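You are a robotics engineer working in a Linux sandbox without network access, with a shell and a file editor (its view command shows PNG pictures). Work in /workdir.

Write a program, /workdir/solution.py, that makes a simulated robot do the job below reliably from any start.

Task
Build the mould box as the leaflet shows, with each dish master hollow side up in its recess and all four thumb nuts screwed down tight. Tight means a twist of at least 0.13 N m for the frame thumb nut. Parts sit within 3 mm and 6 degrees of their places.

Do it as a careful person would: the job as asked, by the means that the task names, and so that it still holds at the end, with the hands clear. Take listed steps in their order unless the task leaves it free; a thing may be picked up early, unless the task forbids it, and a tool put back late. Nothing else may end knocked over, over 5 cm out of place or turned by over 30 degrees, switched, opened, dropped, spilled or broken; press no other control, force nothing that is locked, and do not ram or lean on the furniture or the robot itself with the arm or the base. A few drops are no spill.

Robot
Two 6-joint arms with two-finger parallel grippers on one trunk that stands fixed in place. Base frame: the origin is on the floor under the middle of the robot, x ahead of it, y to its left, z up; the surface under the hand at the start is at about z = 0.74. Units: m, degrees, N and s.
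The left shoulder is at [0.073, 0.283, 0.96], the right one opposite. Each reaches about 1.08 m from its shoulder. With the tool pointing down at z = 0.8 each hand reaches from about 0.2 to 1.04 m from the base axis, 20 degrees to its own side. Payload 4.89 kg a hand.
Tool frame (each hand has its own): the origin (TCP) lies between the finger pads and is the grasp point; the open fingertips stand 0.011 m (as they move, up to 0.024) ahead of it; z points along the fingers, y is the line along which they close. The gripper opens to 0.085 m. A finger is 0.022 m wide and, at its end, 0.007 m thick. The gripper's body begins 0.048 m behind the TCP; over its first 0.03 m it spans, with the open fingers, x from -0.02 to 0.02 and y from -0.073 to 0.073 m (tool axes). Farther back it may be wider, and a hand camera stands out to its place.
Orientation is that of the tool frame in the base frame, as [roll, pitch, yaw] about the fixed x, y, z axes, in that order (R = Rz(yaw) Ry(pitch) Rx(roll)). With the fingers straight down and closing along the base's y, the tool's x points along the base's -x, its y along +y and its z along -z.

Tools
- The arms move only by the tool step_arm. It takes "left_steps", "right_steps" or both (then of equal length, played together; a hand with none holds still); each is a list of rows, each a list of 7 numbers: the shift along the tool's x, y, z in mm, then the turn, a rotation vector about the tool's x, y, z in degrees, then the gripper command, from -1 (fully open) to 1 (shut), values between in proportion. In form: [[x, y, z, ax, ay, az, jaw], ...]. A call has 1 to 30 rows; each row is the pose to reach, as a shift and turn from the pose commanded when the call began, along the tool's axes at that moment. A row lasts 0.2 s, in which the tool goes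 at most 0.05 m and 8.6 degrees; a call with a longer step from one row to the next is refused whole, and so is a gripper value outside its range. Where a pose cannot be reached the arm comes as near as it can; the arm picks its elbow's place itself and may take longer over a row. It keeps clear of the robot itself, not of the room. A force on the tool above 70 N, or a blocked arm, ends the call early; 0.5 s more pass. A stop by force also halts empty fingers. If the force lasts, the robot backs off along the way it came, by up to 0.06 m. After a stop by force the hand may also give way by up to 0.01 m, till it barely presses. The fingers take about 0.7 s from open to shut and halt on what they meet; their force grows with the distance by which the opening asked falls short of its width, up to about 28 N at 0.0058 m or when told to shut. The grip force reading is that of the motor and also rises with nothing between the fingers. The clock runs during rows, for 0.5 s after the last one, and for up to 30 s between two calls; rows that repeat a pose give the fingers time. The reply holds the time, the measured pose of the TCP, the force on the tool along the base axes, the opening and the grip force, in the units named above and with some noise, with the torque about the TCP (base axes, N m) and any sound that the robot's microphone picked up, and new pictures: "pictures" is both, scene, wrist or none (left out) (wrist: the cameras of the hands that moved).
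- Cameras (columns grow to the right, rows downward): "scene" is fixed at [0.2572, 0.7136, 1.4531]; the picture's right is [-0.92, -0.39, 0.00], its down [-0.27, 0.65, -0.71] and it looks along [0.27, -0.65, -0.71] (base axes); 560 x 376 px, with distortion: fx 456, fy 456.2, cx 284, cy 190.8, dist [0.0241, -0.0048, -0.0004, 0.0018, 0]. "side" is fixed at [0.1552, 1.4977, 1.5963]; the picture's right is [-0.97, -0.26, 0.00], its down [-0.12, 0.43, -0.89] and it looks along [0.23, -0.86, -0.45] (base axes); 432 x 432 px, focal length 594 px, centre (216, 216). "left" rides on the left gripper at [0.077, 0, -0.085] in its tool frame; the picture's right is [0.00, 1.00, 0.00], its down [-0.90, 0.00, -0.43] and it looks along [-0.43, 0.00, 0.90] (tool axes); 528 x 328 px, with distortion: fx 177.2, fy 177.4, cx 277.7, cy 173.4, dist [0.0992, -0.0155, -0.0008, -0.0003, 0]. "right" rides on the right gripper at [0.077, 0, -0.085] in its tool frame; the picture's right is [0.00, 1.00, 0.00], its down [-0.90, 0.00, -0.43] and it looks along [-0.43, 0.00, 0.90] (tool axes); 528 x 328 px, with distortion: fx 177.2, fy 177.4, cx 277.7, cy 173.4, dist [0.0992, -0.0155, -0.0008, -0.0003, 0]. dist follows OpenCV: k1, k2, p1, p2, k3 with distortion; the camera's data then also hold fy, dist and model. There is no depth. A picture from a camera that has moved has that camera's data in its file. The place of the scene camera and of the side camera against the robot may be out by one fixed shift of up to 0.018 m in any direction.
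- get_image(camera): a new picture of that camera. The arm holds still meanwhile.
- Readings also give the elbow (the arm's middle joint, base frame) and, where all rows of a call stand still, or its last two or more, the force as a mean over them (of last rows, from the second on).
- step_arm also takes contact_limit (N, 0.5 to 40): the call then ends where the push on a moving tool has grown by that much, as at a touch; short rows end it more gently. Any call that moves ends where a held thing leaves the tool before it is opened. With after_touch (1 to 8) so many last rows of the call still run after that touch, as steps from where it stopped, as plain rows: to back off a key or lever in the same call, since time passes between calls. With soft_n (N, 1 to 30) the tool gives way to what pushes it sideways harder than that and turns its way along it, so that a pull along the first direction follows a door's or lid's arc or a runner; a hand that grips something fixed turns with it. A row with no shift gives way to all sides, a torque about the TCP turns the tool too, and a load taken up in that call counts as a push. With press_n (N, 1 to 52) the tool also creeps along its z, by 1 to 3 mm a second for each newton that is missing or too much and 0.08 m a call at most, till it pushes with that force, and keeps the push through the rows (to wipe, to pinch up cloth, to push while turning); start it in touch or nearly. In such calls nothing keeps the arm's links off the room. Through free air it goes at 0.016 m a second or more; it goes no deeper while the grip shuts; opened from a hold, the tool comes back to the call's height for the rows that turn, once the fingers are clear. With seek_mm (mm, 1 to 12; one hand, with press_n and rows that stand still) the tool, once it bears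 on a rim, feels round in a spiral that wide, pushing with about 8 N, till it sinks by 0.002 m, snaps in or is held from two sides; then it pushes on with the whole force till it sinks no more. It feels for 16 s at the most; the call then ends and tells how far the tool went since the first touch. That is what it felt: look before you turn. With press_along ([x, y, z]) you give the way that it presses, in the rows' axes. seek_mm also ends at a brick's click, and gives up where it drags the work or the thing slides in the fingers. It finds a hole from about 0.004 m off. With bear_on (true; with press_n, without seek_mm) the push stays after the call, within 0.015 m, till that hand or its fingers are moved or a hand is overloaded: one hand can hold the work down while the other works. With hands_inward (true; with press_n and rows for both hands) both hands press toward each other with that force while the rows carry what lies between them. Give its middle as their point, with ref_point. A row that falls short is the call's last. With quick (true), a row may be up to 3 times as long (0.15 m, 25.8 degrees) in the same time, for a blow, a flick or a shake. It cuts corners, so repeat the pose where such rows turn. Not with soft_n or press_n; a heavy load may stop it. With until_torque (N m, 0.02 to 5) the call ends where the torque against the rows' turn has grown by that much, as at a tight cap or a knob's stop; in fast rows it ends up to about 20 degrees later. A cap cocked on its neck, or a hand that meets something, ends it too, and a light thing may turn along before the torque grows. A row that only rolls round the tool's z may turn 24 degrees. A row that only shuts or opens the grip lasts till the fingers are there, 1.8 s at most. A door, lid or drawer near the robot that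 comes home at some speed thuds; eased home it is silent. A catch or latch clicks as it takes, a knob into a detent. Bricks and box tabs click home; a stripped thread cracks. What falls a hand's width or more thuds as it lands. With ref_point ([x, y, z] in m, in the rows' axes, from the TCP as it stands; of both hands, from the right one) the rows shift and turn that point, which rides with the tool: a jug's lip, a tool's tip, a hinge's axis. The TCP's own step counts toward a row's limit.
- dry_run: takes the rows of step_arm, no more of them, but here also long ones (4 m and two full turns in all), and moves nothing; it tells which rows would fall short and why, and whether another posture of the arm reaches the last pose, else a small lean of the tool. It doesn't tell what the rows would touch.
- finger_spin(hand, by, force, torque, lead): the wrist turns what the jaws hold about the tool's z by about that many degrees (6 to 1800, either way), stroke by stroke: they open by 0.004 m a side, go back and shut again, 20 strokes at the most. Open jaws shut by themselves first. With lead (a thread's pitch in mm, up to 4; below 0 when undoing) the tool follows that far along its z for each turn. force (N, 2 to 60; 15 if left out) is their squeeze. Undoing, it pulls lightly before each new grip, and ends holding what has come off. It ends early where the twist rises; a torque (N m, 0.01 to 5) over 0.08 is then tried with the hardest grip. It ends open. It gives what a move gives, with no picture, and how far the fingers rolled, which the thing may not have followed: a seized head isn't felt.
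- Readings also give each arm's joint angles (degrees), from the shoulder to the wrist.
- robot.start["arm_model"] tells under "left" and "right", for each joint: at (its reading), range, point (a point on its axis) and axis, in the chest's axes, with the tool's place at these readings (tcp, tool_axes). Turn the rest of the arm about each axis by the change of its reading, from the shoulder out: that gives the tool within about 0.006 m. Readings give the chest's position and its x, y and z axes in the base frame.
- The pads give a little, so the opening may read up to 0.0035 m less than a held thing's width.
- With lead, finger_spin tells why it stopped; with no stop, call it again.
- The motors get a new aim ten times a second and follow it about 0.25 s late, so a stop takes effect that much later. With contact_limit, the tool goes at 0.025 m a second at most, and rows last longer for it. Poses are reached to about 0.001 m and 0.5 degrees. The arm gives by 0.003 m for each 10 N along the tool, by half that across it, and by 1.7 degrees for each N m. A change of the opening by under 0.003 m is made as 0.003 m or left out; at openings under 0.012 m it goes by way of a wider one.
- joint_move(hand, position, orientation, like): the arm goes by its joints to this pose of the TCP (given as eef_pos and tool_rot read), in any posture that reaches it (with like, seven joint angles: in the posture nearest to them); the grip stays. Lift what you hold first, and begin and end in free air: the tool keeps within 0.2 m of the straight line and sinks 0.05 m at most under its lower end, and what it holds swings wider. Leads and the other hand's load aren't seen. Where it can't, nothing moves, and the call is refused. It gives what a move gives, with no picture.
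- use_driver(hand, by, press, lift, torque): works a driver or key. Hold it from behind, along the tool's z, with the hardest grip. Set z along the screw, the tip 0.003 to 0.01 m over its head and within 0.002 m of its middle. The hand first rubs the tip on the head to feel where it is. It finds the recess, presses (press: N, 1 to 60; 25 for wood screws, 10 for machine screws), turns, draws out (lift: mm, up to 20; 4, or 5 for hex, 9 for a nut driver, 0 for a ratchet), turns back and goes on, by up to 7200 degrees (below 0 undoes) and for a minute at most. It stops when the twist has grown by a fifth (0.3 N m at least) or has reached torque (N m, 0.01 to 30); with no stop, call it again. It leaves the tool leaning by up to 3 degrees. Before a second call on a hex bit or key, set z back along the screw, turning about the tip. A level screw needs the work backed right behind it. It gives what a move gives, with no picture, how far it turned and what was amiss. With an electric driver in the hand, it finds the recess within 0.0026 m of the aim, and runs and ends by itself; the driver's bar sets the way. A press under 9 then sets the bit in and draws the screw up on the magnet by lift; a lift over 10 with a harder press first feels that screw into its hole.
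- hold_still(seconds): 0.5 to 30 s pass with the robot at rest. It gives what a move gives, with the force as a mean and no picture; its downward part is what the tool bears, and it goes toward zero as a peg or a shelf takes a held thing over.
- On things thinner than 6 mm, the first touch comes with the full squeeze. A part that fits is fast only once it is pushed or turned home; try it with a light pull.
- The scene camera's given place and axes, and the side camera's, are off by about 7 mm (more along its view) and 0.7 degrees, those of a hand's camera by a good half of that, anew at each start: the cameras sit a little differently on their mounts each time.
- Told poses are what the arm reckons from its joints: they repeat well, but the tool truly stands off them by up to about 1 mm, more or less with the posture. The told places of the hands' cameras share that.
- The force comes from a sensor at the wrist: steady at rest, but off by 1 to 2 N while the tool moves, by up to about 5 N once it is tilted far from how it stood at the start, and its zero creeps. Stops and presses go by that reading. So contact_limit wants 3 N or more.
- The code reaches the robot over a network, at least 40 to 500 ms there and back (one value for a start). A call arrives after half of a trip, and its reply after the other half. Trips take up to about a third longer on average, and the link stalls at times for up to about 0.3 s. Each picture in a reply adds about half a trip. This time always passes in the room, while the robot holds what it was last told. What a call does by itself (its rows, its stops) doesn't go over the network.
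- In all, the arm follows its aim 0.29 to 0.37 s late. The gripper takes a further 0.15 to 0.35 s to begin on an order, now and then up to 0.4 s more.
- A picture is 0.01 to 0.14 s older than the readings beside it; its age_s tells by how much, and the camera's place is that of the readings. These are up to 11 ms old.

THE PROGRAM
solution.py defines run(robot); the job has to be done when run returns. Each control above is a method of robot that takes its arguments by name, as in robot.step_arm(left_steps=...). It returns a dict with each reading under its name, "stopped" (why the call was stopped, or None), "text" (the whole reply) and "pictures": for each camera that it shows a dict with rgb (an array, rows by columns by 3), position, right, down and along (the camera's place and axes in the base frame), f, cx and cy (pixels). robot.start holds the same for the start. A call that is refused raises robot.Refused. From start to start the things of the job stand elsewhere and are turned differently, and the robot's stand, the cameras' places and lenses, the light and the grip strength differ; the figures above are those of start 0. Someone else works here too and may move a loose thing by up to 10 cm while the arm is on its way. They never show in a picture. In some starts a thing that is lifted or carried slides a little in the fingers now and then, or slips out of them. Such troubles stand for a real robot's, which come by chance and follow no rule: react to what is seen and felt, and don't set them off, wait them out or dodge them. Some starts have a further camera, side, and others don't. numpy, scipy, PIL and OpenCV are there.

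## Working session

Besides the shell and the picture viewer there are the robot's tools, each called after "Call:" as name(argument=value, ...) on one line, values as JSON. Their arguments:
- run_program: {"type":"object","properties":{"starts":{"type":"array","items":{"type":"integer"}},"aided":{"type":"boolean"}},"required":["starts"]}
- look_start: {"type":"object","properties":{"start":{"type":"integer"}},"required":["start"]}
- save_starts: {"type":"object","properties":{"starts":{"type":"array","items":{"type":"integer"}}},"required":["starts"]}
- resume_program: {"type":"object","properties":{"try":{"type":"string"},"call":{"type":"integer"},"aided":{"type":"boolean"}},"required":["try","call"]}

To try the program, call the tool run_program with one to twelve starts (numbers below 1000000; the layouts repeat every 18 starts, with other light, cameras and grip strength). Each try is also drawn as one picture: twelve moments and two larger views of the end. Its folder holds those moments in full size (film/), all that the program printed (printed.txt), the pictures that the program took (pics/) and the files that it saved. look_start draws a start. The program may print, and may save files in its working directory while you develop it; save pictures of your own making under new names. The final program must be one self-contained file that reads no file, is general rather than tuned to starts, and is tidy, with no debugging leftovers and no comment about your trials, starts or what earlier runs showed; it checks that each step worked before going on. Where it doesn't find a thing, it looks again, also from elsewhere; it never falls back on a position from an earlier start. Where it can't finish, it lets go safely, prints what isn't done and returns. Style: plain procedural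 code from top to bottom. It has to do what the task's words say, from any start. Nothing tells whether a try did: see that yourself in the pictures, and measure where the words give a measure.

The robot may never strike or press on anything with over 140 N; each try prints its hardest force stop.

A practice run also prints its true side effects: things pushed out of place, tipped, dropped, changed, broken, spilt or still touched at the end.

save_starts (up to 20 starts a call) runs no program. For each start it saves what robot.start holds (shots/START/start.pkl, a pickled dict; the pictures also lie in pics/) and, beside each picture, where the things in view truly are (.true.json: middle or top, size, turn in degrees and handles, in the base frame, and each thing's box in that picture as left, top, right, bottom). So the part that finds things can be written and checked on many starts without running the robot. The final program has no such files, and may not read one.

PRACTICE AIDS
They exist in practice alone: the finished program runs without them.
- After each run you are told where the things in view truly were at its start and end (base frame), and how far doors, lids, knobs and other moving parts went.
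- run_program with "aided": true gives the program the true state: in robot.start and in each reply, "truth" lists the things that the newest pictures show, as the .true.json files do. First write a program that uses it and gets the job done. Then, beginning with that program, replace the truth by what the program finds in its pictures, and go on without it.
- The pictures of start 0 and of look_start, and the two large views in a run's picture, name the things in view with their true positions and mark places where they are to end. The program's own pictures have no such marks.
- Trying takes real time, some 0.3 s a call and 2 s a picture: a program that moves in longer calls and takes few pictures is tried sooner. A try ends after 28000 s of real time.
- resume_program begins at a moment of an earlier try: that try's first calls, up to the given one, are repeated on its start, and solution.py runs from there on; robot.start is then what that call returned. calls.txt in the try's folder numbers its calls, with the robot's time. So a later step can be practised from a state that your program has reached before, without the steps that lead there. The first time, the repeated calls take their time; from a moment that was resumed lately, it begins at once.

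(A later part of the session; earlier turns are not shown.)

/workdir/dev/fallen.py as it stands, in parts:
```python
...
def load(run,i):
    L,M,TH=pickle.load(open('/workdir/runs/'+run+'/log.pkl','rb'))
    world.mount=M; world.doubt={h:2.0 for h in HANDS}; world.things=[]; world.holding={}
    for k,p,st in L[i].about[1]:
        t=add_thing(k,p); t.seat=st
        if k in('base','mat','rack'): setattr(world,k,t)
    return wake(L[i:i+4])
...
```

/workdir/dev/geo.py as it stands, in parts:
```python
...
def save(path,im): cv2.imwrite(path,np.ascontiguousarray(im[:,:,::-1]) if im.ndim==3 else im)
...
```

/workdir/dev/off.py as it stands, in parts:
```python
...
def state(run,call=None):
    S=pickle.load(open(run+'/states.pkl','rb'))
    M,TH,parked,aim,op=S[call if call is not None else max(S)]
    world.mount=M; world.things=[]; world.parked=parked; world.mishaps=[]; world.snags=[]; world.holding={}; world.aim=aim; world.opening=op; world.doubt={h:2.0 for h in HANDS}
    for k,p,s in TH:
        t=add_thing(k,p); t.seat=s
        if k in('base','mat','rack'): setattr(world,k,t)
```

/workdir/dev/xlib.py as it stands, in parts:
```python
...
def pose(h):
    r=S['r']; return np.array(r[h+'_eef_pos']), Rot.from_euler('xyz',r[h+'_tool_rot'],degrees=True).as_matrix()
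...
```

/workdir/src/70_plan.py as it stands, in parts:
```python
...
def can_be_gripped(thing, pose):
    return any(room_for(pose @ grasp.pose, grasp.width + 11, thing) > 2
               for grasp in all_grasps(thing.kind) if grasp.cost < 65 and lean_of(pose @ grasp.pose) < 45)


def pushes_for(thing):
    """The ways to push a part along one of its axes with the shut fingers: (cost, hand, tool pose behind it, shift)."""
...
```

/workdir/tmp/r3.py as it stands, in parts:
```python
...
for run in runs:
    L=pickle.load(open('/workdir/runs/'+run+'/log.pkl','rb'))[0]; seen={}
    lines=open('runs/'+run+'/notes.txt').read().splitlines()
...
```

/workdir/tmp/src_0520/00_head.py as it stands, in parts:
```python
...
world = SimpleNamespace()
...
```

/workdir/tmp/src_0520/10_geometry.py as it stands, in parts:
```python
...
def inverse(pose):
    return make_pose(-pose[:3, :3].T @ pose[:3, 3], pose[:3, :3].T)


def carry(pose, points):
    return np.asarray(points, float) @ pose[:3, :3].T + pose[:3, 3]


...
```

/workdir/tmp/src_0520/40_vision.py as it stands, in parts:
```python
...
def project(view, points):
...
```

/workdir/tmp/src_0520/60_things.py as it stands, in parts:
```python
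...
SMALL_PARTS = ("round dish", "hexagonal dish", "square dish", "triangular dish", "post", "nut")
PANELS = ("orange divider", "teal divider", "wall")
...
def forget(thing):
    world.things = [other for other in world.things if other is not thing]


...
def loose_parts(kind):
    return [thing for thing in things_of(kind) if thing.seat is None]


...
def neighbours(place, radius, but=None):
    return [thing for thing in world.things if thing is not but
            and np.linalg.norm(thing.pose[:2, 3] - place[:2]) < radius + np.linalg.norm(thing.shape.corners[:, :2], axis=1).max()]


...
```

View /workdir/tmp/a.png

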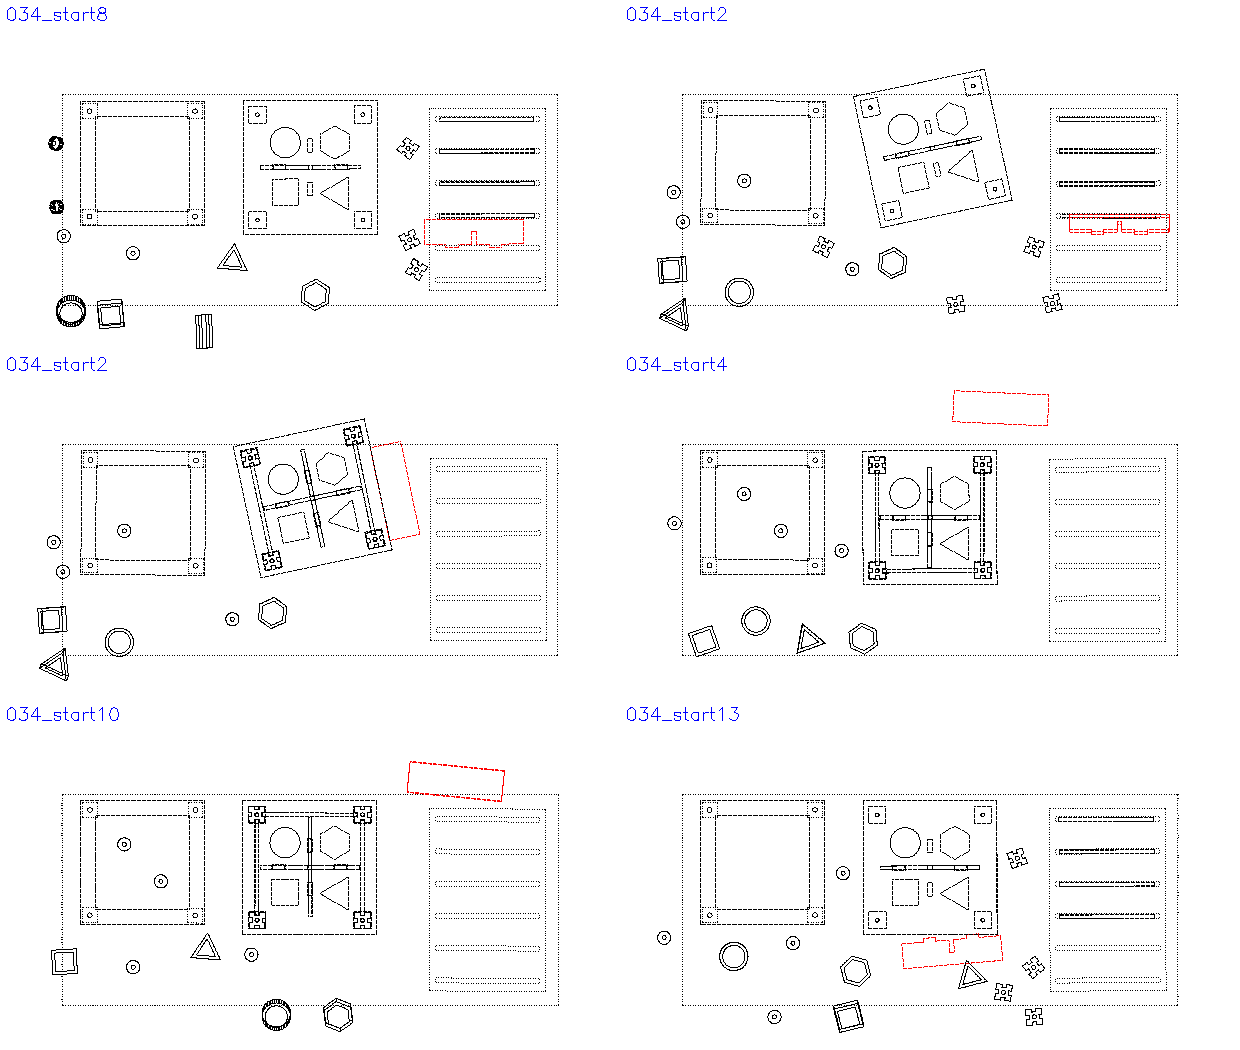

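```bash
cd /workdir && ls shots | head -30; python3 - <<'EOF'
import json,glob,numpy as np
names=set()
for s in range(18):
    T={}
    for f in glob.glob(f'shots/{s}/pics/*.true.json'):
        d=json.load(open(f))
        for t in (d if isinstance(d,list) else d.get('things',[])):
            T[t['name']]=t; names.add(t['name'])
    if s==0: print([ (k,{a:b for a,b in v.items() if a!='box'}) for k,v in T.items() if 'leaf' in k or 'mat' in k or 'stand' in k])
print(names)
EOF
python3 - <<'EOF'
import pickle,numpy as np,cv2,glob,os
os.chdir('/workdir')
from PIL import Image
ims=[]
for s in (2,4,10,8,1,15,6,17,12):
    im=np.array(Image.open(f'shots/{s}/pics/000_scene.png').convert('RGB')); cv2.putText(im,str(s),(5,20),0,0.7,(255,0,0),2); ims.append(cv2.resize(im,(560,376)))
Image.fromarray(np.vstack([np.hstack(ims[k:k+3]) for k in range(0,9,3)])).save('tmp/a.png')
EOF
```

```text
0
1
10
11
12
13
14
15
16
17
2
3
4
5
6
7
8
9
[]
{'square dish master', 'teal divider', 'wall panel', 'top frame', 'triangular dish master', 'grooved corner post', 'mould box base', 'orange divider', 'hexagonal dish master', 'round dish master'}
```

View /workdir/tmp/a.png

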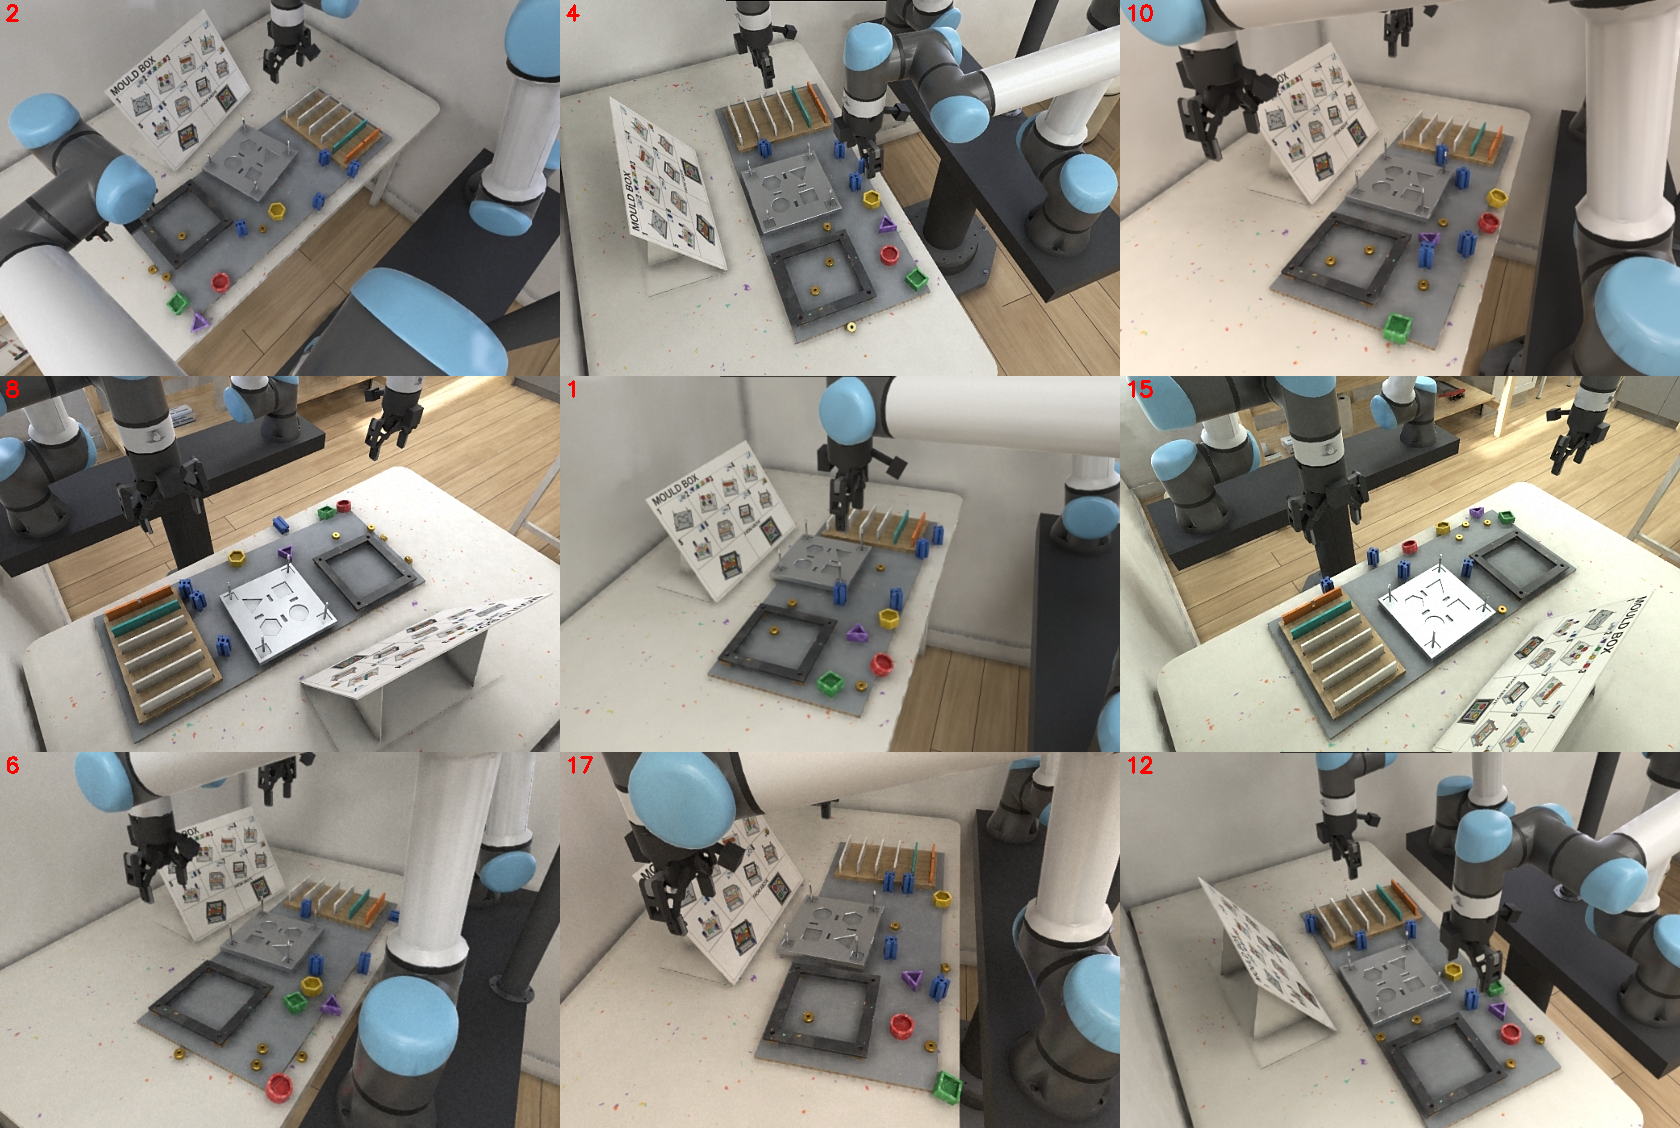

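```bash
cd /workdir && cat src/65_survey.py | sed -n 1,112p; cat > tmp/r7.py <<'EOF'
exec(open('dev/off.py').read())
from PIL import Image
import json
runs={}
for r in sorted(glob.glob('runs/0*_start*/states.pkl')):
    r=os.path.dirname(r); s=int(r.split('start')[1])
    if s<18 and int(r[5:8])>=12: runs[s]=r
print(runs)
EOF
python3 tmp/r7.py
```

```text
# ---------------------------------------------------------------- looking round

SIDE = {"left": 1, "right": -1}


def park(hand):
    if hand not in world.parked:
        travel(hand, pointing_down((400, 430 * SIDE[hand], TABLE + 320)))
        world.parked.add(hand)


def other_than(hand):
    return HANDS[1 - HANDS.index(hand)]


def use(hand):
    """Takes the other hand out of the way."""
    park(other_than(hand))
    world.parked.discard(hand)


def view_from(hand, pose):
    use(hand)
    travel(hand, pose)
    return look(hand)


def aimed_at(hand, target, distance, heading=0, lean=0):
    """The tool pose from which the hand's camera looks at the target."""
    pose = pointing_down((0, 0, 0), heading, lean)
    camera = pose @ world.mount[hand]
    return shifted(pose, target - camera[:3, 3] - distance * camera[:3, 2])


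def views_round_base(hand, base):
    stations = ((0, -15, 270, 30), (-75, -15, 250, 25), (75, -15, 250, 25), (0, 10, 240, -10), (0, -25, 190, 20))
    return [view_from(hand, aimed_at(hand, base[:3, 3] + spin((0, 0, heading)) @ (ahead, 0, 0), distance, heading, lean))
            for heading, lean, distance, ahead in stations]


def sweep(hand):
    """Close views over this hand's half of the mat."""
    places = carry(world.mat.pose, [(x, SIDE[hand] * y, 165) for x, y in ((-90, 60), (-90, 220), (-90, 380), (110, 360), (110, 190))])
    return [view_from(hand, pointing_down(np.maximum(place, (NEAREST, -900, 0)), 0, -12)) for place in places]


def look_about(place):
    """Looks from four sides at what lies about a place, and books the missing parts that are there."""
    hand, middle = "left" if place[1] > 0 else "right", world.mat.pose[:2, 3]
    x, y = np.maximum(np.minimum(place[:2], middle + (70, 400)), (NEAREST + 40, max(middle[1] - 400, -440)))
    world.opening[hand] = OPEN
    views = [view_from(hand, pointing_down((x + ahead, y - heading / 2, TABLE + 200), heading, lean))
             for heading, ahead, lean in ((-60, -10, -10), (0, -40, -5), (0, 90, -25), (60, -10, -10))]
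    note("about", place)
    for kind in filter(missing, PANELS + ("frame",)):
        pose, mark = find_fallen(views, kind)
        note("found", kind, pose, mark)
        if mark > 0.66:
            add_thing(kind, min((pose @ turn for turn in same_looking(kind)), key=tilt_of))
    notice(views)


def search(kind):
    """Looks over the whole mat for a missing part, and then once more from other places. Tells whether it is found."""
    stations = ((-90, -270), (90, -270), (90, -90), (-90, -90), (-90, 130), (90, 130), (90, 350), (-90, 350), (0, -440))
    for shift, (x, y) in product((0, 90), stations):
        look_about(carry(world.mat.pose, (x, y + shift, 0)))
        if loose_parts(kind):
            return True
    return False


def find_board(views, kind, z, slack=LEVEL):
    pose, backing = find_flat(views, SHAPES[kind], z, slack)
    if backing < 0.25:
        raise Trouble(f"the {kind} is not found")
    return pose


def survey(stations):
    """Looks over the table from these stations, calibrates both cameras on the base, and books all that is there."""
    world.things, world.mount, world.doubt = [], dict(world.told_mount), dict.fromkeys(HANDS, 8.0)
    views = [view_from(hand, pointing_down((x, y * SIDE[hand], TABLE + 250), 0, -5)) for hand in HANDS[::-1] for x, y in stations]
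    base, found = find_board(views, "base", BASE_TOP, (10, 10, 3, 1, 1, 3)), []
    world.mat = add_thing("mat", find_board(views, "mat", MAT))
    for hand in HANDS:
        round_base = views_round_base(hand, base)
        found.append(calibrate(round_base, base))
        views += round_base + sweep(hand)
    note("survey", difference(*found))
    if np.linalg.norm(difference(*found)) > 5:
        raise Trouble("the two cameras disagree about the base")
    world.base = add_thing("base", nudged(found[0], difference(found[1], found[0]) / 2))
    world.mat.pose = find_board(views, "mat", MAT)
    world.rack = add_thing("rack", fit(views, SHAPES["rack"], world.mat.pose @ flat(0, -286, 15), LEVEL)[0])
    frame = add_thing("frame", find_board(views[:4], "frame", MAT + 20))
    for x, y in CORNERS:
        add_thing("block", frame.pose @ flat(STUD * x, STUD * y, -4))
    find_panels(views)
    notice(views)


def take_stock():
    """Surveys the table, and where that fails does so again from elsewhere."""
    for stations in (((360, 220), (600, 220)), ((420, 120), (660, 320)), ((380, 340), (620, 60))):
        try:
            return survey(stations)
        except MISHAPS as trouble:
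            print(f"Looking again: {trouble}.")
    raise Trouble("the kit is not found")
{0: 'runs/034_start0', 17: 'runs/018_start17', 3: 'runs/033_start3', 6: 'runs/034_start6', 4: 'runs/034_start4', 8: 'runs/034_start8', 11: 'runs/034_start11', 1: 'runs/033_start1', 2: 'runs/034_start2', 5: 'runs/033_start5', 7: 'runs/033_start7', 10: 'runs/034_start10', 12: 'runs/024_start12', 13: 'runs/034_start13', 9: 'runs/030_start9', 14: 'runs/033_start14', 15: 'runs/022_start15', 16: 'runs/030_start16'}
```

```bash
cd /workdir && grep -n "def project" -A14 src/*.py | head -40; grep -n "def camera_of" -A4 src/*.py; cat >> tmp/r7.py <<'EOF'
ims=[]
X,Y=np.meshgrid(np.arange(450,100,-2.),np.arange(450,-450,-2.),indexing='ij')
for s in range(18):
    r=runs[s]
    try: V,M,TH=pickle.load(open(r+'/log.pkl','rb'))
    except Exception as e: print(s,e); continue
    S=pickle.load(open(r+'/states.pkl','rb')); state(r,min(S))
    pts=carry(world.mat.pose,np.stack([X.ravel(),Y.ravel(),np.full(X.size,-9.)],1))
    out=[]
    for v in (V[1],V[3]):
        px=project(v,pts).astype(np.float32).reshape(*X.shape,2)
        out.append(cv2.remap(np.uint8(v.rgb),px[...,0],px[...,1],cv2.INTER_LINEAR))
    im=np.where((Y>60)[...,None],out[1],out[0]).copy()
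    for y in (-300,-200,-100,0,100,200,300): cv2.line(im,(int((450-y)/2),120),(int((450-y)/2),135),(255,0,0),1)
    for x in (215,250,300): cv2.line(im,(0,int((450-x)/2)),(450,int((450-x)/2)),(0,160,255),1)
    cv2.putText(im,str(s),(5,20),0,0.6,(255,0,0),2); ims.append(im)
ims+=[0*ims[0]]*(-len(ims)%3)
Image.fromarray(np.vstack([np.hstack(ims[k:k+3]) for k in range(0,len(ims),3)])).save('tmp/a.png')
EOF
python3 tmp/r7.py
```

```text
src/40_vision.py:25:def project(view, points):
src/40_vision.py-26-    local = carry(inverse(camera_of(view)), points)
src/40_vision.py-27-    slope = local[..., :2] / np.maximum(local[..., 2:], 1.0)
src/40_vision.py-28-    slope /= np.maximum(np.linalg.norm(slope, axis=-1, keepdims=True) / 2.2, 1)
src/40_vision.py-29-    x, y, square = slope[..., 0], slope[..., 1], (slope ** 2).sum(-1)
src/40_vision.py-30-    k1, k2, p1, p2, k3 = view.bend
src/40_vision.py-31-    gain = 1 + square * (k1 + square * (k2 + square * k3))
src/40_vision.py-32-    u = x * gain + 2 * p1 * x * y + p2 * (square + 2 * x * x)
src/40_vision.py-33-    v = y * gain + 2 * p2 * x * y + p1 * (square + 2 * y * y)
src/40_vision.py-34-    return np.stack([view.lens[0, 0] * u + view.lens[0, 2], view.lens[1, 1] * v + view.lens[1, 2]], -1)
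src/40_vision.py-35-
src/40_vision.py-36-
src/40_vision.py-37-def at_level(view, pixels, z):
src/40_vision.py-38-    """Where the lines of sight through the pixels meet a level plane."""
src/40_vision.py-39-    slope = cv2.undistortPointsIter(np.reshape(pixels, (-1, 1, 2)).astype(float), view.lens, view.bend, None, None, (3, 20, 1e-6))
src/40_vision.py:21:def camera_of(view):
src/40_vision.py-22-    return view.tool @ world.mount[view.hand]
src/40_vision.py-23-
src/40_vision.py-24-
src/40_vision.py-25-def project(view, points):
{0: 'runs/034_start0', 17: 'runs/018_start17', 3: 'runs/033_start3', 6: 'runs/034_start6', 4: 'runs/034_start4', 8: 'runs/034_start8', 11: 'runs/034_start11', 1: 'runs/033_start1', 2: 'runs/034_start2', 5: 'runs/033_start5', 7: 'runs/033_start7', 10: 'runs/034_start10', 12: 'runs/024_start12', 13: 'runs/034_start13', 9: 'runs/030_start9', 14: 'runs/033_start14', 15: 'runs/022_start15', 16: 'runs/030_start16'}
```

View /workdir/tmp/a.png

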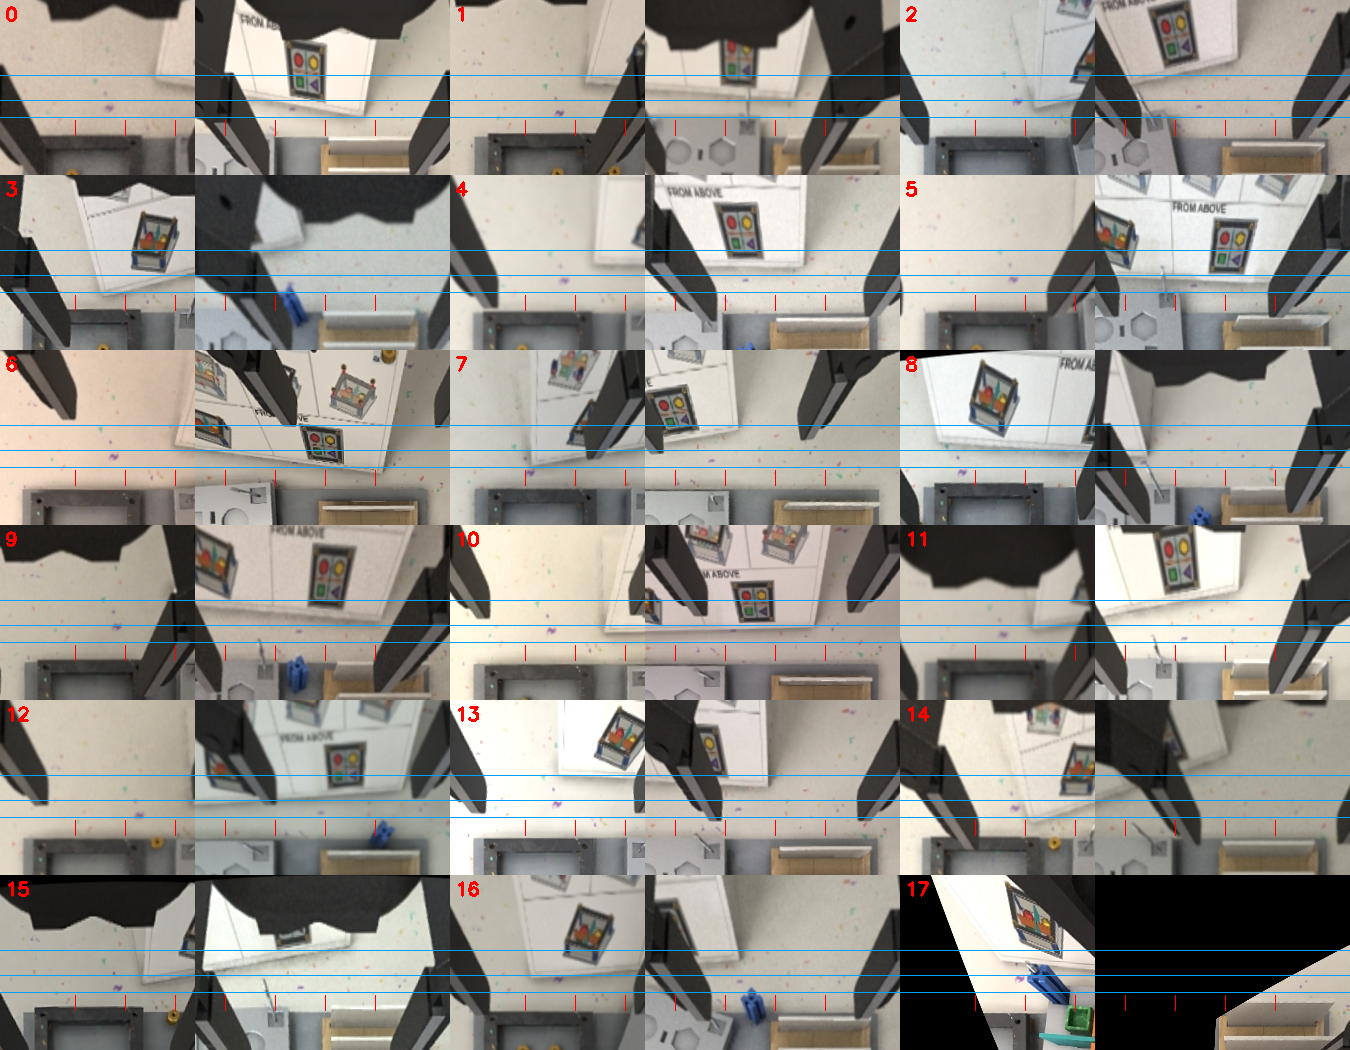

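```bash
cd /workdir && awk '$1>=222 && $1<=410' runs/034_start13/notes.txt | cut -c1-170; echo; cat runs/02[68]_*/printed.txt runs/03[12]_*/printed.txt | grep -o "the [a-z ]* has slipped" | sort | uniq -c; ls -d runs/02[68]_* runs/03[12]_* | wc -l; grep -n "leaflet(" src/*.py | cut -c1-150
```

```text
  222 #126 DROP teal divider 3 18 24 [ 464.5 -268.6  912.8]
  222 #126 TROUBLE dropped on purpose 
  232 #134   ABOUT 41 [ 464.5 -268.6  912.8]
  232 #134   FOUND teal divider (array([ 442.3, -272.2,  767. ]), 'tilt 90') 0.87
  232 #134 STEP teal divider
  248 #140   refit teal divider view 46 [ 442.4 -272.   767. ] tilt 90 moved [0.1 0.2 0. ] 0.91
  256 #145   felt 3.24 4.99 -1.50 [0.8 0.2 0.3] w 62.0
  259 #148   gripped 47 [ 0.4  0.2 -0. ] seeming [ 0.2 -0.1  0.3] 0.91
  260 #149 relay teal divider right cost 93 open 62.00 width 46.0 grip 34 heading 90 lean 0 -> heading 0 [480.   0. 950.]
  275 #155   gripped 48 [-0.2  0.1 -0. ] seeming [-0.2 -1.   1.1] 0.81
  287 #160     left hand out of reach, approached as far as the arm can row 16 (row 16: the arm would meet the robot's body; short by 0.006 m and 4.0 degrees)
  287 #161   hold 49 [-0.2  0.   0. ]
  288 #162     left hand out of reach, approached as far as the arm can row 1 (row 1: the arm would meet the robot's body; short by 0.004 m and 0.0 degrees)
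  302 #170   refit teal divider view 51 [411.  -39.4 764.1] tilt 85 moved [-0.9 -8.2 -3. ] 0.24
  317 #179   ABOUT 52 [411.9 -31.2 767. ]
  317 #179   FOUND teal divider (array([439.8, -38.4, 765.7]), 'tilt 116') 0.83
  317 #179 STEP teal divider
  337 #186   refit teal divider view 57 [440.  -38.5 765.5] tilt 116 moved [ 0.1 -0.1 -0.2] 0.85
  347 #191   felt 3.24 3.68 -1.50 [-0.2  0.8  0.7] w 62.5
  349 #193   missed [-2.1  0.8  8. ] w 38.0
  354 #196 TROUBLE the grip missed the teal divider 
  369 #205   ABOUT 58 [440.  -38.5 765.5]
  369 #205   FOUND teal divider (array([435.5, -39.5, 763.5]), 'tilt 122') 0.79
  369 #205 STEP teal divider
  390 #212   refit teal divider view 63 [435.5 -39.6 763.5] tilt 122 moved [-0.1 -0.1  0. ] 0.82
  400 #217   felt 3.24 1.59 0.00 [-0.3  1.8 -0.4] w 62.5
  403 #219   missed [-0.6  1.6  3.4] w 37.2
  407 #222 TROUBLE the grip missed the teal divider 

      1 the hexagonal dish has slipped
     13 the nut has slipped
      1 the orange divider has slipped
      3 the post has slipped
      2 the round dish has slipped
      3 the square dish has slipped
      1 the triangular dish has slipped
      3 the wall has slipped
36
src/60_things.py:54:def leaflet(beyond=0):
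src/62_fallen.py:43:    known = [solid(carry(thing.pose, thing.shape.corners)) for thing in world.things] + [leaflet(70)]
src/62_fallen.py:88:            for planes in moved_solids(thing.pose, thing.shape.solids, -0.5)] + [leaflet(70)]
src/70_plan.py:78:    room = min(corners[:, 2].min() - TABLE, clearance(corners, [leaflet()]) + 20)
src/70_plan.py:188:    others = [planes for other in neighbours(middle, 220, thing) for planes in moved_solids(other.pose, other.shape.solids)] + [lea
```

```bash
cd /workdir && cat > tmp/r8.py <<'EOF'
exec(open('tmp/r1.py').read().split("if __name__")[0])
CASES=(('034_start8','teal divider',227),('034_start2','teal divider',140),('034_start2','wall',777),('034_start2','wall',793),('034_start2','wall',873),('034_start4','wall',596),('034_start10','wall',796),('034_start13','teal divider',320))
def load(run,kind,call):
    S=pickle.load(open('runs/'+run+'/states.pkl','rb')); c=max(k for k in S if k<=call)
    state('runs/'+run,c); return min(loose_parts(kind),key=awkwardness)
if __name__=='__main__':
  for c in CASES:
    t=load(*c); print(c,carry(inverse(world.mat.pose),t.pose[:3,3]),'grippable',can_be_gripped(t,t.pose))
    P=sorted(pushes_for(t),key=lambda p:p[0]); seen=set()
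    for cost,h,st,sh in P:
        k=tuple(sh.round())
        if k not in seen: seen.add(k); print('    push',sh,'%.0f'%cost,h)
    for o in neighbours(t.pose[:3,3],110,t):
        if o.seat is None and o.kind in SMALL_PARTS+PANELS:
            keep=world.things; forget(o); print('    without',o.kind,carry(inverse(world.mat.pose),o.pose[:3,3]),can_be_gripped(t,t.pose)); world.things=keep
EOF
time python3 tmp/r8.py; cat src/20_shapes.py | sed -n 60,127p
```

```text
('034_start8', 'teal divider', 227) [ -54.2 -264.3   18.4] grippable False
    push [ -3.2 -46.9  -0. ] inf left
    push [ -5.3 -76.8  -0. ] inf left
    push [  -7.7 -111.7   -0. ] inf left
    without wall [ -25.4 -285.    26.7] True
    without wall [  26.1 -285.2   25.9] False
    without wall [  78.5 -285.6   25.4] False
    without wall [ 129.5 -284.7   25.4] False
    without post [ -64.4 -160.7   27.3] False
    without post [-112.4 -171.5   27.5] False
('034_start2', 'teal divider', 140) [ -39.5 -305.5   34.6] grippable False
    without wall [ -25.9 -286.6   25.3] False
    without wall [  25.8 -285.7   25.5] False
    without wall [  78.7 -285.7   25.1] False
    without wall [ 129.7 -285.2   25.4] False
('034_start2', 'wall', 777) [  25.8 -151.7    2.8] grippable False
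    push [46.   9.5  0. ] 218 right
    push [75.4 15.5  0. ] 228 right
    push [109.7  22.6   0. ] 235 right
('034_start2', 'wall', 793) [  60.7 -144.     2.8] grippable False
    push [-46.   -9.5  -0. ] 223 right
('034_start2', 'wall', 873) [  95.2 -137.3    3. ] grippable False
    push [46.   9.5  0. ] 221 right
    push [-46.   -9.5  -0. ] inf left
    push [-75.4 -15.6  -0. ] inf left
('034_start4', 'wall', 596) [ 228.5 -114.2   -4.6] grippable False
('034_start10', 'wall', 796) [ 191.1 -235.1    0.4] grippable False
('034_start13', 'teal divider', 320) [-81.2 -35.6   4.7] grippable False
    without triangular dish [-123.7  -65.6   12.7] False
    without post [-149.  -118.6   27.6] False
    edges, body = prism_edges(outline, -thickness, 0, 4.0), prism_solid(outline, -thickness, 0)
    return make_shape(edges, [body], prism_corners(outline, -thickness, 0), 2)


def rack_shape():
    rack, ends = board_shape(147, 93.5, 15), np.r_[-147, np.add.outer(SLOTS, (-4, 4)).ravel(), 147]
    rack.solids = [prism_solid(oblong((b - a) / 2, 93.5, (a + b) / 2), -15, 0) for a, b in ends.reshape(-1, 2)]
    rack.edges = np.vstack([rack.edges] + [pit_edges(oblong(4, 84, x), 0, SLOT_DEPTH, 4.0) for x in SLOTS])
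    return rack


def base_shape():
    """The origin is in the middle of the plate's top."""
    recesses = [polygon(48, 24.3, -40, 40), polygon(6, 23.3, 40, 40), polygon(4, 21.3, -40, -40), polygon(3, 15.3, 46.5, -42)]
    slots = [oblong(11, 4, x, 0) for x in (-50, 50)] + [oblong(4, 11, 0, y) for y in (-35, 35)]
    pockets = [oblong(14, 14, STUD * x, STUD * y) for x, y in CORNERS]
    pits = [pit_edges(pit, 0, depth, 2.0) for group, depth in ((recesses, 5), (slots, 6), (pockets, 4)) for pit in group]
    rods = [prism_edges(polygon(24, 2.9, STUD * x, STUD * y), 0, STUD_TOP, 2.0) for x, y in CORNERS]
    studs = [prism_solid(polygon(6, 2.6, STUD * x, STUD * y), 0, STUD_TOP) for x, y in CORNERS]
    plate = oblong(108, 108)
    edges = np.vstack([prism_edges(plate, -14, 0, 2.0)] + pits + [rod[rod[:, 12] > 0] for rod in rods])
    return make_shape(edges, [prism_solid(plate, -22, -6.5)] + studs, prism_corners(plate, -22, 0), 1)


CORNERS = ((1, 1), (-1, 1), (-1, -1), (1, -1))
STUD, STUD_TOP = 85.0, 64.0
SLOTS, SLOT_DEPTH = np.arange(-130, 131, 52), 14.0
SHAPES = {
    "mat": board_shape(170, 400, 9),
    "rack": rack_shape(),
    "block": board_shape(12, 12, 12),
    "base": base_shape(),
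    "round dish": dish_shape(48, 23, "red"),
    "hexagonal dish": dish_shape(6, 22, "yellow"),
    "square dish": dish_shape(4, 20, "green"),
    "triangular dish": dish_shape(3, 14, "purple"),
    "orange divider": divider_shape(50, True, "orange"),
    "teal divider": divider_shape(35, False, "teal"),
    "post": post_shape(),
    "wall": panel_shape(oblong(76.5, 25), [oblong(76.5, 25)]),
    "frame": frame_shape(),
    "nut": nut_shape(),
}


def fingertip(opening):
    """How far the fingertips stand ahead of the grasp point; they swing forward as they close."""
    return np.sqrt(57.5 ** 2 - (opening / 2 - 5.5) ** 2) - 33.2


def gripper_pieces(opening):
    """The corners of the gripper's convex pieces in its tool frame. The last three are the room that its wrist,
    its finger links and its camera sweep on the way in."""
    inner, tip = opening / 2, fingertip(opening)
    pad = [(11, inner + y, tip - z) for y in (0, 7.5) for z in (0, 38)]
    back = [(9.5, inner + y, tip - z) for y in (7, 13.5) for z in (5.5, 40)]
    links = [(14.5, inner + y, tip - z) for y, z in ((1, 37), (13, 37), (31, 44), (34, 52))]
    links += [(20, 70, -66), (20, 70, -88), (20, 7, -88)]
    pieces = [np.array([(x * a, y * side, z) for x, y, z in piece for a in (1, -1)])
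              for piece in (pad, back, links) for side in (1, -1)]
    blocks = ((oblong(18, 22), -90, -48), (polygon(8, 38), -200, -70),
              (polygon(8, 54), -330, -76), (oblong(20, 73), -250, -70), (oblong(32, 28, 68), -250, -72))
    return pieces + [prism_corners(*block) for block in blocks]


@cache
def gripper_solids(opening):
    return [solid(corners) for corners in gripper_pieces(opening)]
real	0m43.583s
user	0m43.666s
sys	0m0.064s
```

```bash
cd /workdir && for r in runs/025_* runs/033_* runs/034_*; do awk -v r=$r '/ relay (wall|teal|orange)/{f=1;k=$0} f&&/refit/{print r, $4,$5, $(NF), (/tilt (0|1|2|3|4|17.|180) /?"up":"DOWN " $0); f=0} f&&/TROUBLE/{print r,"TROUBLE",$0; f=0}' $r/notes.txt; done | cut -c1-170 | sort -k4 | awk '/DOWN|TROUBLE/{print} /up$/{n++} END{print n,"stood"}'; cat src/30_motion.py | sed -n 55,125p
```

```text
runs/034_start6 TROUBLE   780 #536 TROUBLE the grip missed the wall 
runs/033_start11 TROUBLE   190 #90 TROUBLE the orange divider has slipped out of the fingers 
runs/033_start3 TROUBLE   166 #91 TROUBLE the orange divider has slipped out of the fingers 
runs/034_start13 teal divider 0.24 DOWN   302 #170   refit teal divider view 51 [411.  -39.4 764.1] tilt 85 moved [-0.9 -8.2 -3. ] 0.24
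24 stood
    return poses


def as_rows(hand, poses):
    back, jaw = inverse(world.aim[hand]), 1 - 2 * world.opening[hand] / OPEN
    return [[float(value) for value in np.r_[(back @ pose)[:3, 3], spin_of(back @ pose), jaw]] for pose in poses]


def move(hand, *stops, pace=45, turn_pace=8.2, opening=None, rest=0, **options):
    """Takes the tool through the stops. Tells whether it went all the way."""
    if opening is not None:
        world.opening[hand] = float(np.clip(opening, 0, OPEN))
    poses = rows_along(world.aim[hand], stops or [world.aim[hand]], pace, turn_pace)
    poses += poses[-1:] * rest
    while poses:
        batch, poses = poses[:24], poses[24:]
        reply = command("step_arm", **{hand + "_steps": as_rows(hand, batch)}, **options)
        miss = difference(tool(hand), batch[-1])
        short = reply["stopped"] or np.linalg.norm(miss[:3]) > 6
        world.aim[hand] = tool(hand) if short else nudged(batch[-1], 0.2 * miss * (np.linalg.norm(force_on(hand)) < 3))
        if hand in world.holding and opening_of(hand) < world.holding[hand].grasp.width - 4:
            world.lost_at = tool(hand)[:3, 3]
            raise Trouble(f"the {world.holding.pop(hand).kind} has slipped out of the fingers")
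        if short:
            return False
    return True


def round_the_box(start, goal):
    """Shifts from the goal that lead round the near side of the open box, so that a load is not carried over it."""
    offsets = np.array([start[:2], goal[:2]]) - world.base.pose[:2, 3]
    distances, bearings = np.linalg.norm(offsets, axis=1), np.arctan2(offsets[:, 1], -offsets[:, 0])
    if min(*distances, np.linalg.norm(start[:2] - goal[:2])) < 70 or abs(bearings).min() > 2.1:
        return []
    if abs(bearings[1]) > 2.7:
        bearings[1] = np.copysign(bearings[1], bearings[0])
    way = 1 if bearings[1] > bearings[0] else -1
    first, last = (bearings + way * np.arccos(np.minimum(BERTH / distances, 1)) * (1, -1)).clip(-2.1, 2.1)
    return [BERTH * np.array([-np.cos(angle), np.sin(angle)]) - offsets[1] for angle in np.arange(last, first, -0.6 * way)[::-1]]


def overhead(start, goal, load=()):
    """The stops on a way up, across above everything on the table, and down to the goal. Load: corners in the tool frame."""
    corners = np.vstack([*gripper_pieces(20), *gripper_pieces(OPEN), *load])
    hang = max(pose[2, 3] - carry(pose, corners)[:, 2].min() for pose in (start, goal))
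    level = max(ABOVE_ALL + hang, min(start[2, 3], goal[2, 3]))
    up, down = ([raised(pose, level - pose[2, 3])] * 2 * int(pose[2, 3] < level - 1) for pose in (start, goal))
    detour = [shift for body in load for shift in round_the_box(*(carry(pose, body).mean(0) for pose in (start, goal)))]
    return up + [shifted(goal, (*shift, level - goal[2, 3])) for shift in detour] + down + [goal]


def travel(hand, goal):
    load = [carry(plan.held, plan.shape.corners) for holder, plan in world.holding.items() if holder == hand]
    return move(hand, *overhead(world.aim[hand], goal, load), pace=35 if load else 45, rest=1)


def felt_by(hand):
    """The force and the torque (N mm) on the tool at rest."""
    command("hold_still", seconds=0.5)
    return np.r_[force_on(hand), 1000 * np.array(world.now[hand + "_torque"])]


def steer(hand, *goals, **options):
    """A short, fine move: it makes up for what the tool stands off its aim now."""
    offset = difference(world.aim[hand], tool(hand))
    return move(hand, *(nudged(goal, offset) for goal in goals), **options)


def in_reach(hand, stops):
    rows = as_rows(hand, rows_along(world.aim[hand], stops, 400, 60))
    return "fall short" not in world.robot.dry_run(**{hand + "_steps": rows[:30]})["text"]
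```

```bash
cd /workdir && cat src/85_build.py
```

```text
# ---------------------------------------------------------------- building in

SEARCH = at_height(np.array([(0, 0), (0, 0.9), (0, -0.9), (1.1, 0.6), (-1.1, -0.6), (1.1, -0.6), (-1.1, 0.6)]), 0)
TIGHT = 0.13


def built_shape():
    """The base together with what has been built onto it."""
    parts = [(np.eye(4), world.base.shape)] + [(thing.seat, thing.shape) for thing in world.things if thing.seat is not None]
    return make_shape(np.vstack([moved_edges(seat, shape.edges) for seat, shape in parts]),
                      [planes for seat, shape in parts for planes in moved_solids(seat, shape.solids)], world.base.shape.corners, 1)


def measure_base(views, others=(), slack=(2, 2, 0.1, 0.03, 0.03, 0.3)):
    """The base's pose as these views show it."""
    loose = [planes for thing in neighbours(world.base.pose[:3, 3], 50) if thing.seat is None and thing.kind in SMALL_PARTS
             for planes in moved_solids(thing.pose, thing.shape.solids)]
    base, backing = fit(views, built_shape(), world.base.pose, slack, (4, 3, 2, 1.5), loose + list(others))
    note("base", base, backing)
    if backing < 0.4:
        world.base_lost = True
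        raise Trouble("the base is not where it was")
    return base


def book_base(pose):
    world.base.pose, world.base_lost = pose, False
    for thing in world.things:
        if thing.seat is not None:
            thing.pose = pose @ thing.seat


def find_base_again():
    middle, shape = world.base.pose[:2, 3], built_shape()
    views = views_round_base("left", world.base.pose)[:3]
    found = find_flat(views, SHAPES["base"], BASE_TOP, (10, 10, 3, 1, 1, 3), (), middle - 130, middle + 130)[0]
    guesses = [world.base.pose] + [found @ flat(yaw=yaw) for yaw in (0, 90, 180, 270)]
    pose, backing = best_fit(views, shape, guesses, (5, 5, 3, 1, 1, 3))
    if backing > 0.4:
        book_base(pose)


def line_up(plan, seat):
    """Looks at the part and the base together. Gives the tool pose that puts the part on its seat."""
    view = measure_hold(plan)
    return measure_base([view], moved_solids(view.tool @ plan.held, plan.shape.solids, 1.5)) @ seat @ inverse(plan.held)


def hover_over(plan, seat, entry):
    """Brings the part to just above the height at which it enters. Gives the tool pose that puts it on its seat,
    or None if it meets something on the way."""
    travel(plan.hand, raised(world.base.pose @ seat @ inverse(plan.held), entry + 25))
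    if steer(plan.hand, raised(line_up(plan, seat), entry + 4), pace=5, rest=1, contact_limit=5):
        return line_up(plan, seat)
    note("met", plan)
    return None


def seated(left, entry):
    return left < min(entry / 2, 4)


def slide_home(plan, goal, entry):
    """Lowers the part, giving way to whatever pushes it sideways. Where one end of a wall catches on its post,
    the wall is shifted toward the other. Gives how far above its seat the part stays."""
    hand, left = plan.hand, entry + 3
    steer(hand, raised(goal, left), pace=8, contact_limit=5)
    free = felt_by(hand)
    for _ in range(9):
        entering = plan.kind == "wall" and left > entry - 8
        steer(hand, raised(goal, left - 6 if entering else -4), pace=3, contact_limit=5)
        move(hand, raised(world.aim[hand], -2.5))
        push = felt_by(hand) - free
        left, sideways = tool(hand)[2, 3] - goal[2, 3], np.linalg.norm(push[:2])
        lever = push[3:] @ tool(hand)[:3, 1] / max(push[2], 1) - plan.held[0, 3]
        note("insert", plan, left, push[:3], lever)
        shift = np.r_[push[:2] / max(5, sideways), 0] * (sideways > 1.2)
        goal = shifted(goal, shift)
        if entering and push[2] > 2.5 and abs(lever) > 45 and left > entry - 8:
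            goal, left = shifted(goal, -0.6 * np.sign(lever) * goal[:3, 0]), entry + 3
            move(hand, raised(world.aim[hand], 7), pace=4)
            steer(hand, raised(goal, left))
            continue
        move(hand, shifted(world.aim[hand], shift + UP * np.clip(push[2] / 3.3, 0, 2.5)))
        if push[2] > 3.5 and (sideways < 1.2 or seated(left, entry)):
            break
    return left


def record_seated(hand, thing, seat):
    """Looks at a part that has just been let go, and books it as built in if it sits on its seat."""
    thing.pose = world.base.pose @ seat
    move(hand, opening=OPEN)
    views = [look(hand), side_view(hand, thing, world.aim[hand])]
    base = measure_base(views, moved_solids(thing.pose, thing.shape.solids, 1.5), (2, 2, 2, 0.3, 0.3, 0.3))
    others, guesses = screens_at(thing.pose[:3, 3], thing), [raised(base @ seat, height) for height in (0, 4, 8)]
    pose, backing = fit(views, thing.shape, base @ seat, (2, 2, 0.1, 0.1, 0.1, 3), (3, 2, 1.5), others)
    elsewhere = best_fit(views, thing.shape, guesses, (2, 2, 2, 2, 2, 3), (4, 3, 2, 1.5), others)
    note("seated", SimpleNamespace(hand=hand), backing, elsewhere[1], difference(elsewhere[0], pose))
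    if elsewhere[1] > backing + 0.1:
        pose, backing = elsewhere
    if thing.shape.hollow:
        pose = hollow_side_up(views, thing.shape, pose)
    off = difference(inverse(base) @ pose, seat)
    note("placed", SimpleNamespace(hand=hand), off, backing)
    if backing < 0.5 or np.linalg.norm(off[:2]) > 2.5 or off[2] > 3.5 or np.linalg.norm(off[3:5]) > 4:
        thing.pose = pose
        raise Trouble(f"the {thing.kind} does not sit as it should")
    thing.seat = nudged(seat, off * (1, 1, 0, 0, 0, 1))
    book_base(nudged(world.base.pose, difference(base, world.base.pose) * (0.5, 0.5, 0, 0, 0, 0.5)))


def build_in(plan, seat, entry):
    """Sets the held part on its seat. Where it stays on the rim, it is tried a little to the side."""
    hand = plan.hand
    for shift in SEARCH[:3] if plan.kind in PANELS else SEARCH:
        goal = hover_over(plan, seat, entry)
        left = entry + 25 if goal is None else slide_home(plan, shifted(goal, plan.goal[:3, :3] @ shift), entry)
        if seated(left, entry) or (plan.kind == "post" and left < entry - 25):
            let_go(hand, plan.grasp.width + 8)
            return record_seated(hand, add_thing(plan.kind, world.base.pose @ seat), seat)
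        move(hand, raised(world.aim[hand], max(entry - left, 0) + 12), pace=8, rest=1)
        if plan.kind in PANELS and abs(left - entry) > 2:
            break
    raise Trouble(f"the {plan.kind} does not go in")


def holds_on(hand, free):
    """Draws the tool up a little at a time. Tells whether something holds it back, and then eases off."""
    for rise in (3, 1.5, 1.5, 1.5):
        move(hand, raised(world.aim[hand], rise))
        pull = free[2] - felt_by(hand)[2]
        note("pull", SimpleNamespace(hand=hand), pull, rise)
        if pull > 2.5:
            move(hand, raised(world.aim[hand], -pull / 3))
            return True
    return False


def start_thread(plan, seat, entry):
    """Sets the nut on its stud and turns it till a light pull shows that the thread has taken."""
    hand = plan.hand
    for shift in SEARCH[:5]:
        goal = hover_over(plan, seat, entry)
        if goal is None:
            break
        free, goal = felt_by(hand), shifted(goal, shift)
        steer(hand, raised(goal, entry + 2), raised(goal, -1), pace=2, contact_limit=3)
        note("touch", plan, tool(hand)[2, 3] - goal[2, 3])
        start, stud = raised(world.aim[hand], -1), make_pose((goal @ plan.held)[:3, 3], world.base.pose[:3, :3])
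        move(hand, *(stud @ flat(0, 0, -turn / 360, -turn) @ inverse(stud) @ start for turn in range(0, 89, 8)))
        if holds_on(hand, free):
            let_go(hand, 38)
            return add_thing("nut", world.base.pose @ raised(seat, entry))
        move(hand, raised(world.aim[hand], 6))
    raise Trouble("the nut does not take its thread")


def over_nut(nut):
    """The tool pose in which a stroke on the nut begins; the camera then stays on the robot's side."""
    tilt = spin(np.degrees(np.cross(UP, world.base.pose[:3, 2])))
    return backed(make_pose(nut[:3, 3], tilt @ pointing_down((0, 0, 0), 75)[:3, :3]), fingertip(22) - 2.5)


def spin_down(seat, strokes):
    """Turns the nut on this stud, which has about so many strokes to go, till the wrist feels it tight.
    Where the fingers slip before that, less of a margin will do. Gives the hand that did it."""
    start = over_nut(world.base.pose @ seat)
    hand = min(HANDS, key=lambda hand: strain(hand, start) + 10 * (hand in world.parked))
    world.opening[hand] = 38
    start = over_nut(measure_base([view_from(hand, raised(start, 30))]) @ seat)
    stopped = not steer(hand, raised(start, 20), start, pace=5, contact_limit=6)
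    start = world.aim[hand]
    for margin in [0.07] * (strokes + 4) + [0.04] * 4 + [0.02] * 4:
        if not stopped:
            move(hand, start, turn_pace=23)
            stopped = command("finger_spin", hand=hand, by=150, force=28, torque=TIGHT + margin, lead=1.0)["stopped"]
            world.aim[hand], world.opening[hand] = tool(hand), opening_of(hand)
    tight = "twist" in str(stopped) and opening_of(hand) > 26
    note("spun", SimpleNamespace(hand=hand), world.__dict__.pop("rolled", 0), difference(tool(hand), start)[:3])
    let_go(hand, 36)
    if not tight:
        raise Trouble("the nut does not get tight")
    return hand


def screw_down(nut, seat):
    try:
        hand = spin_down(seat, 13)
    except Trouble:
        lose(nut)
        raise
    record_seated(hand, nut, seat)
```

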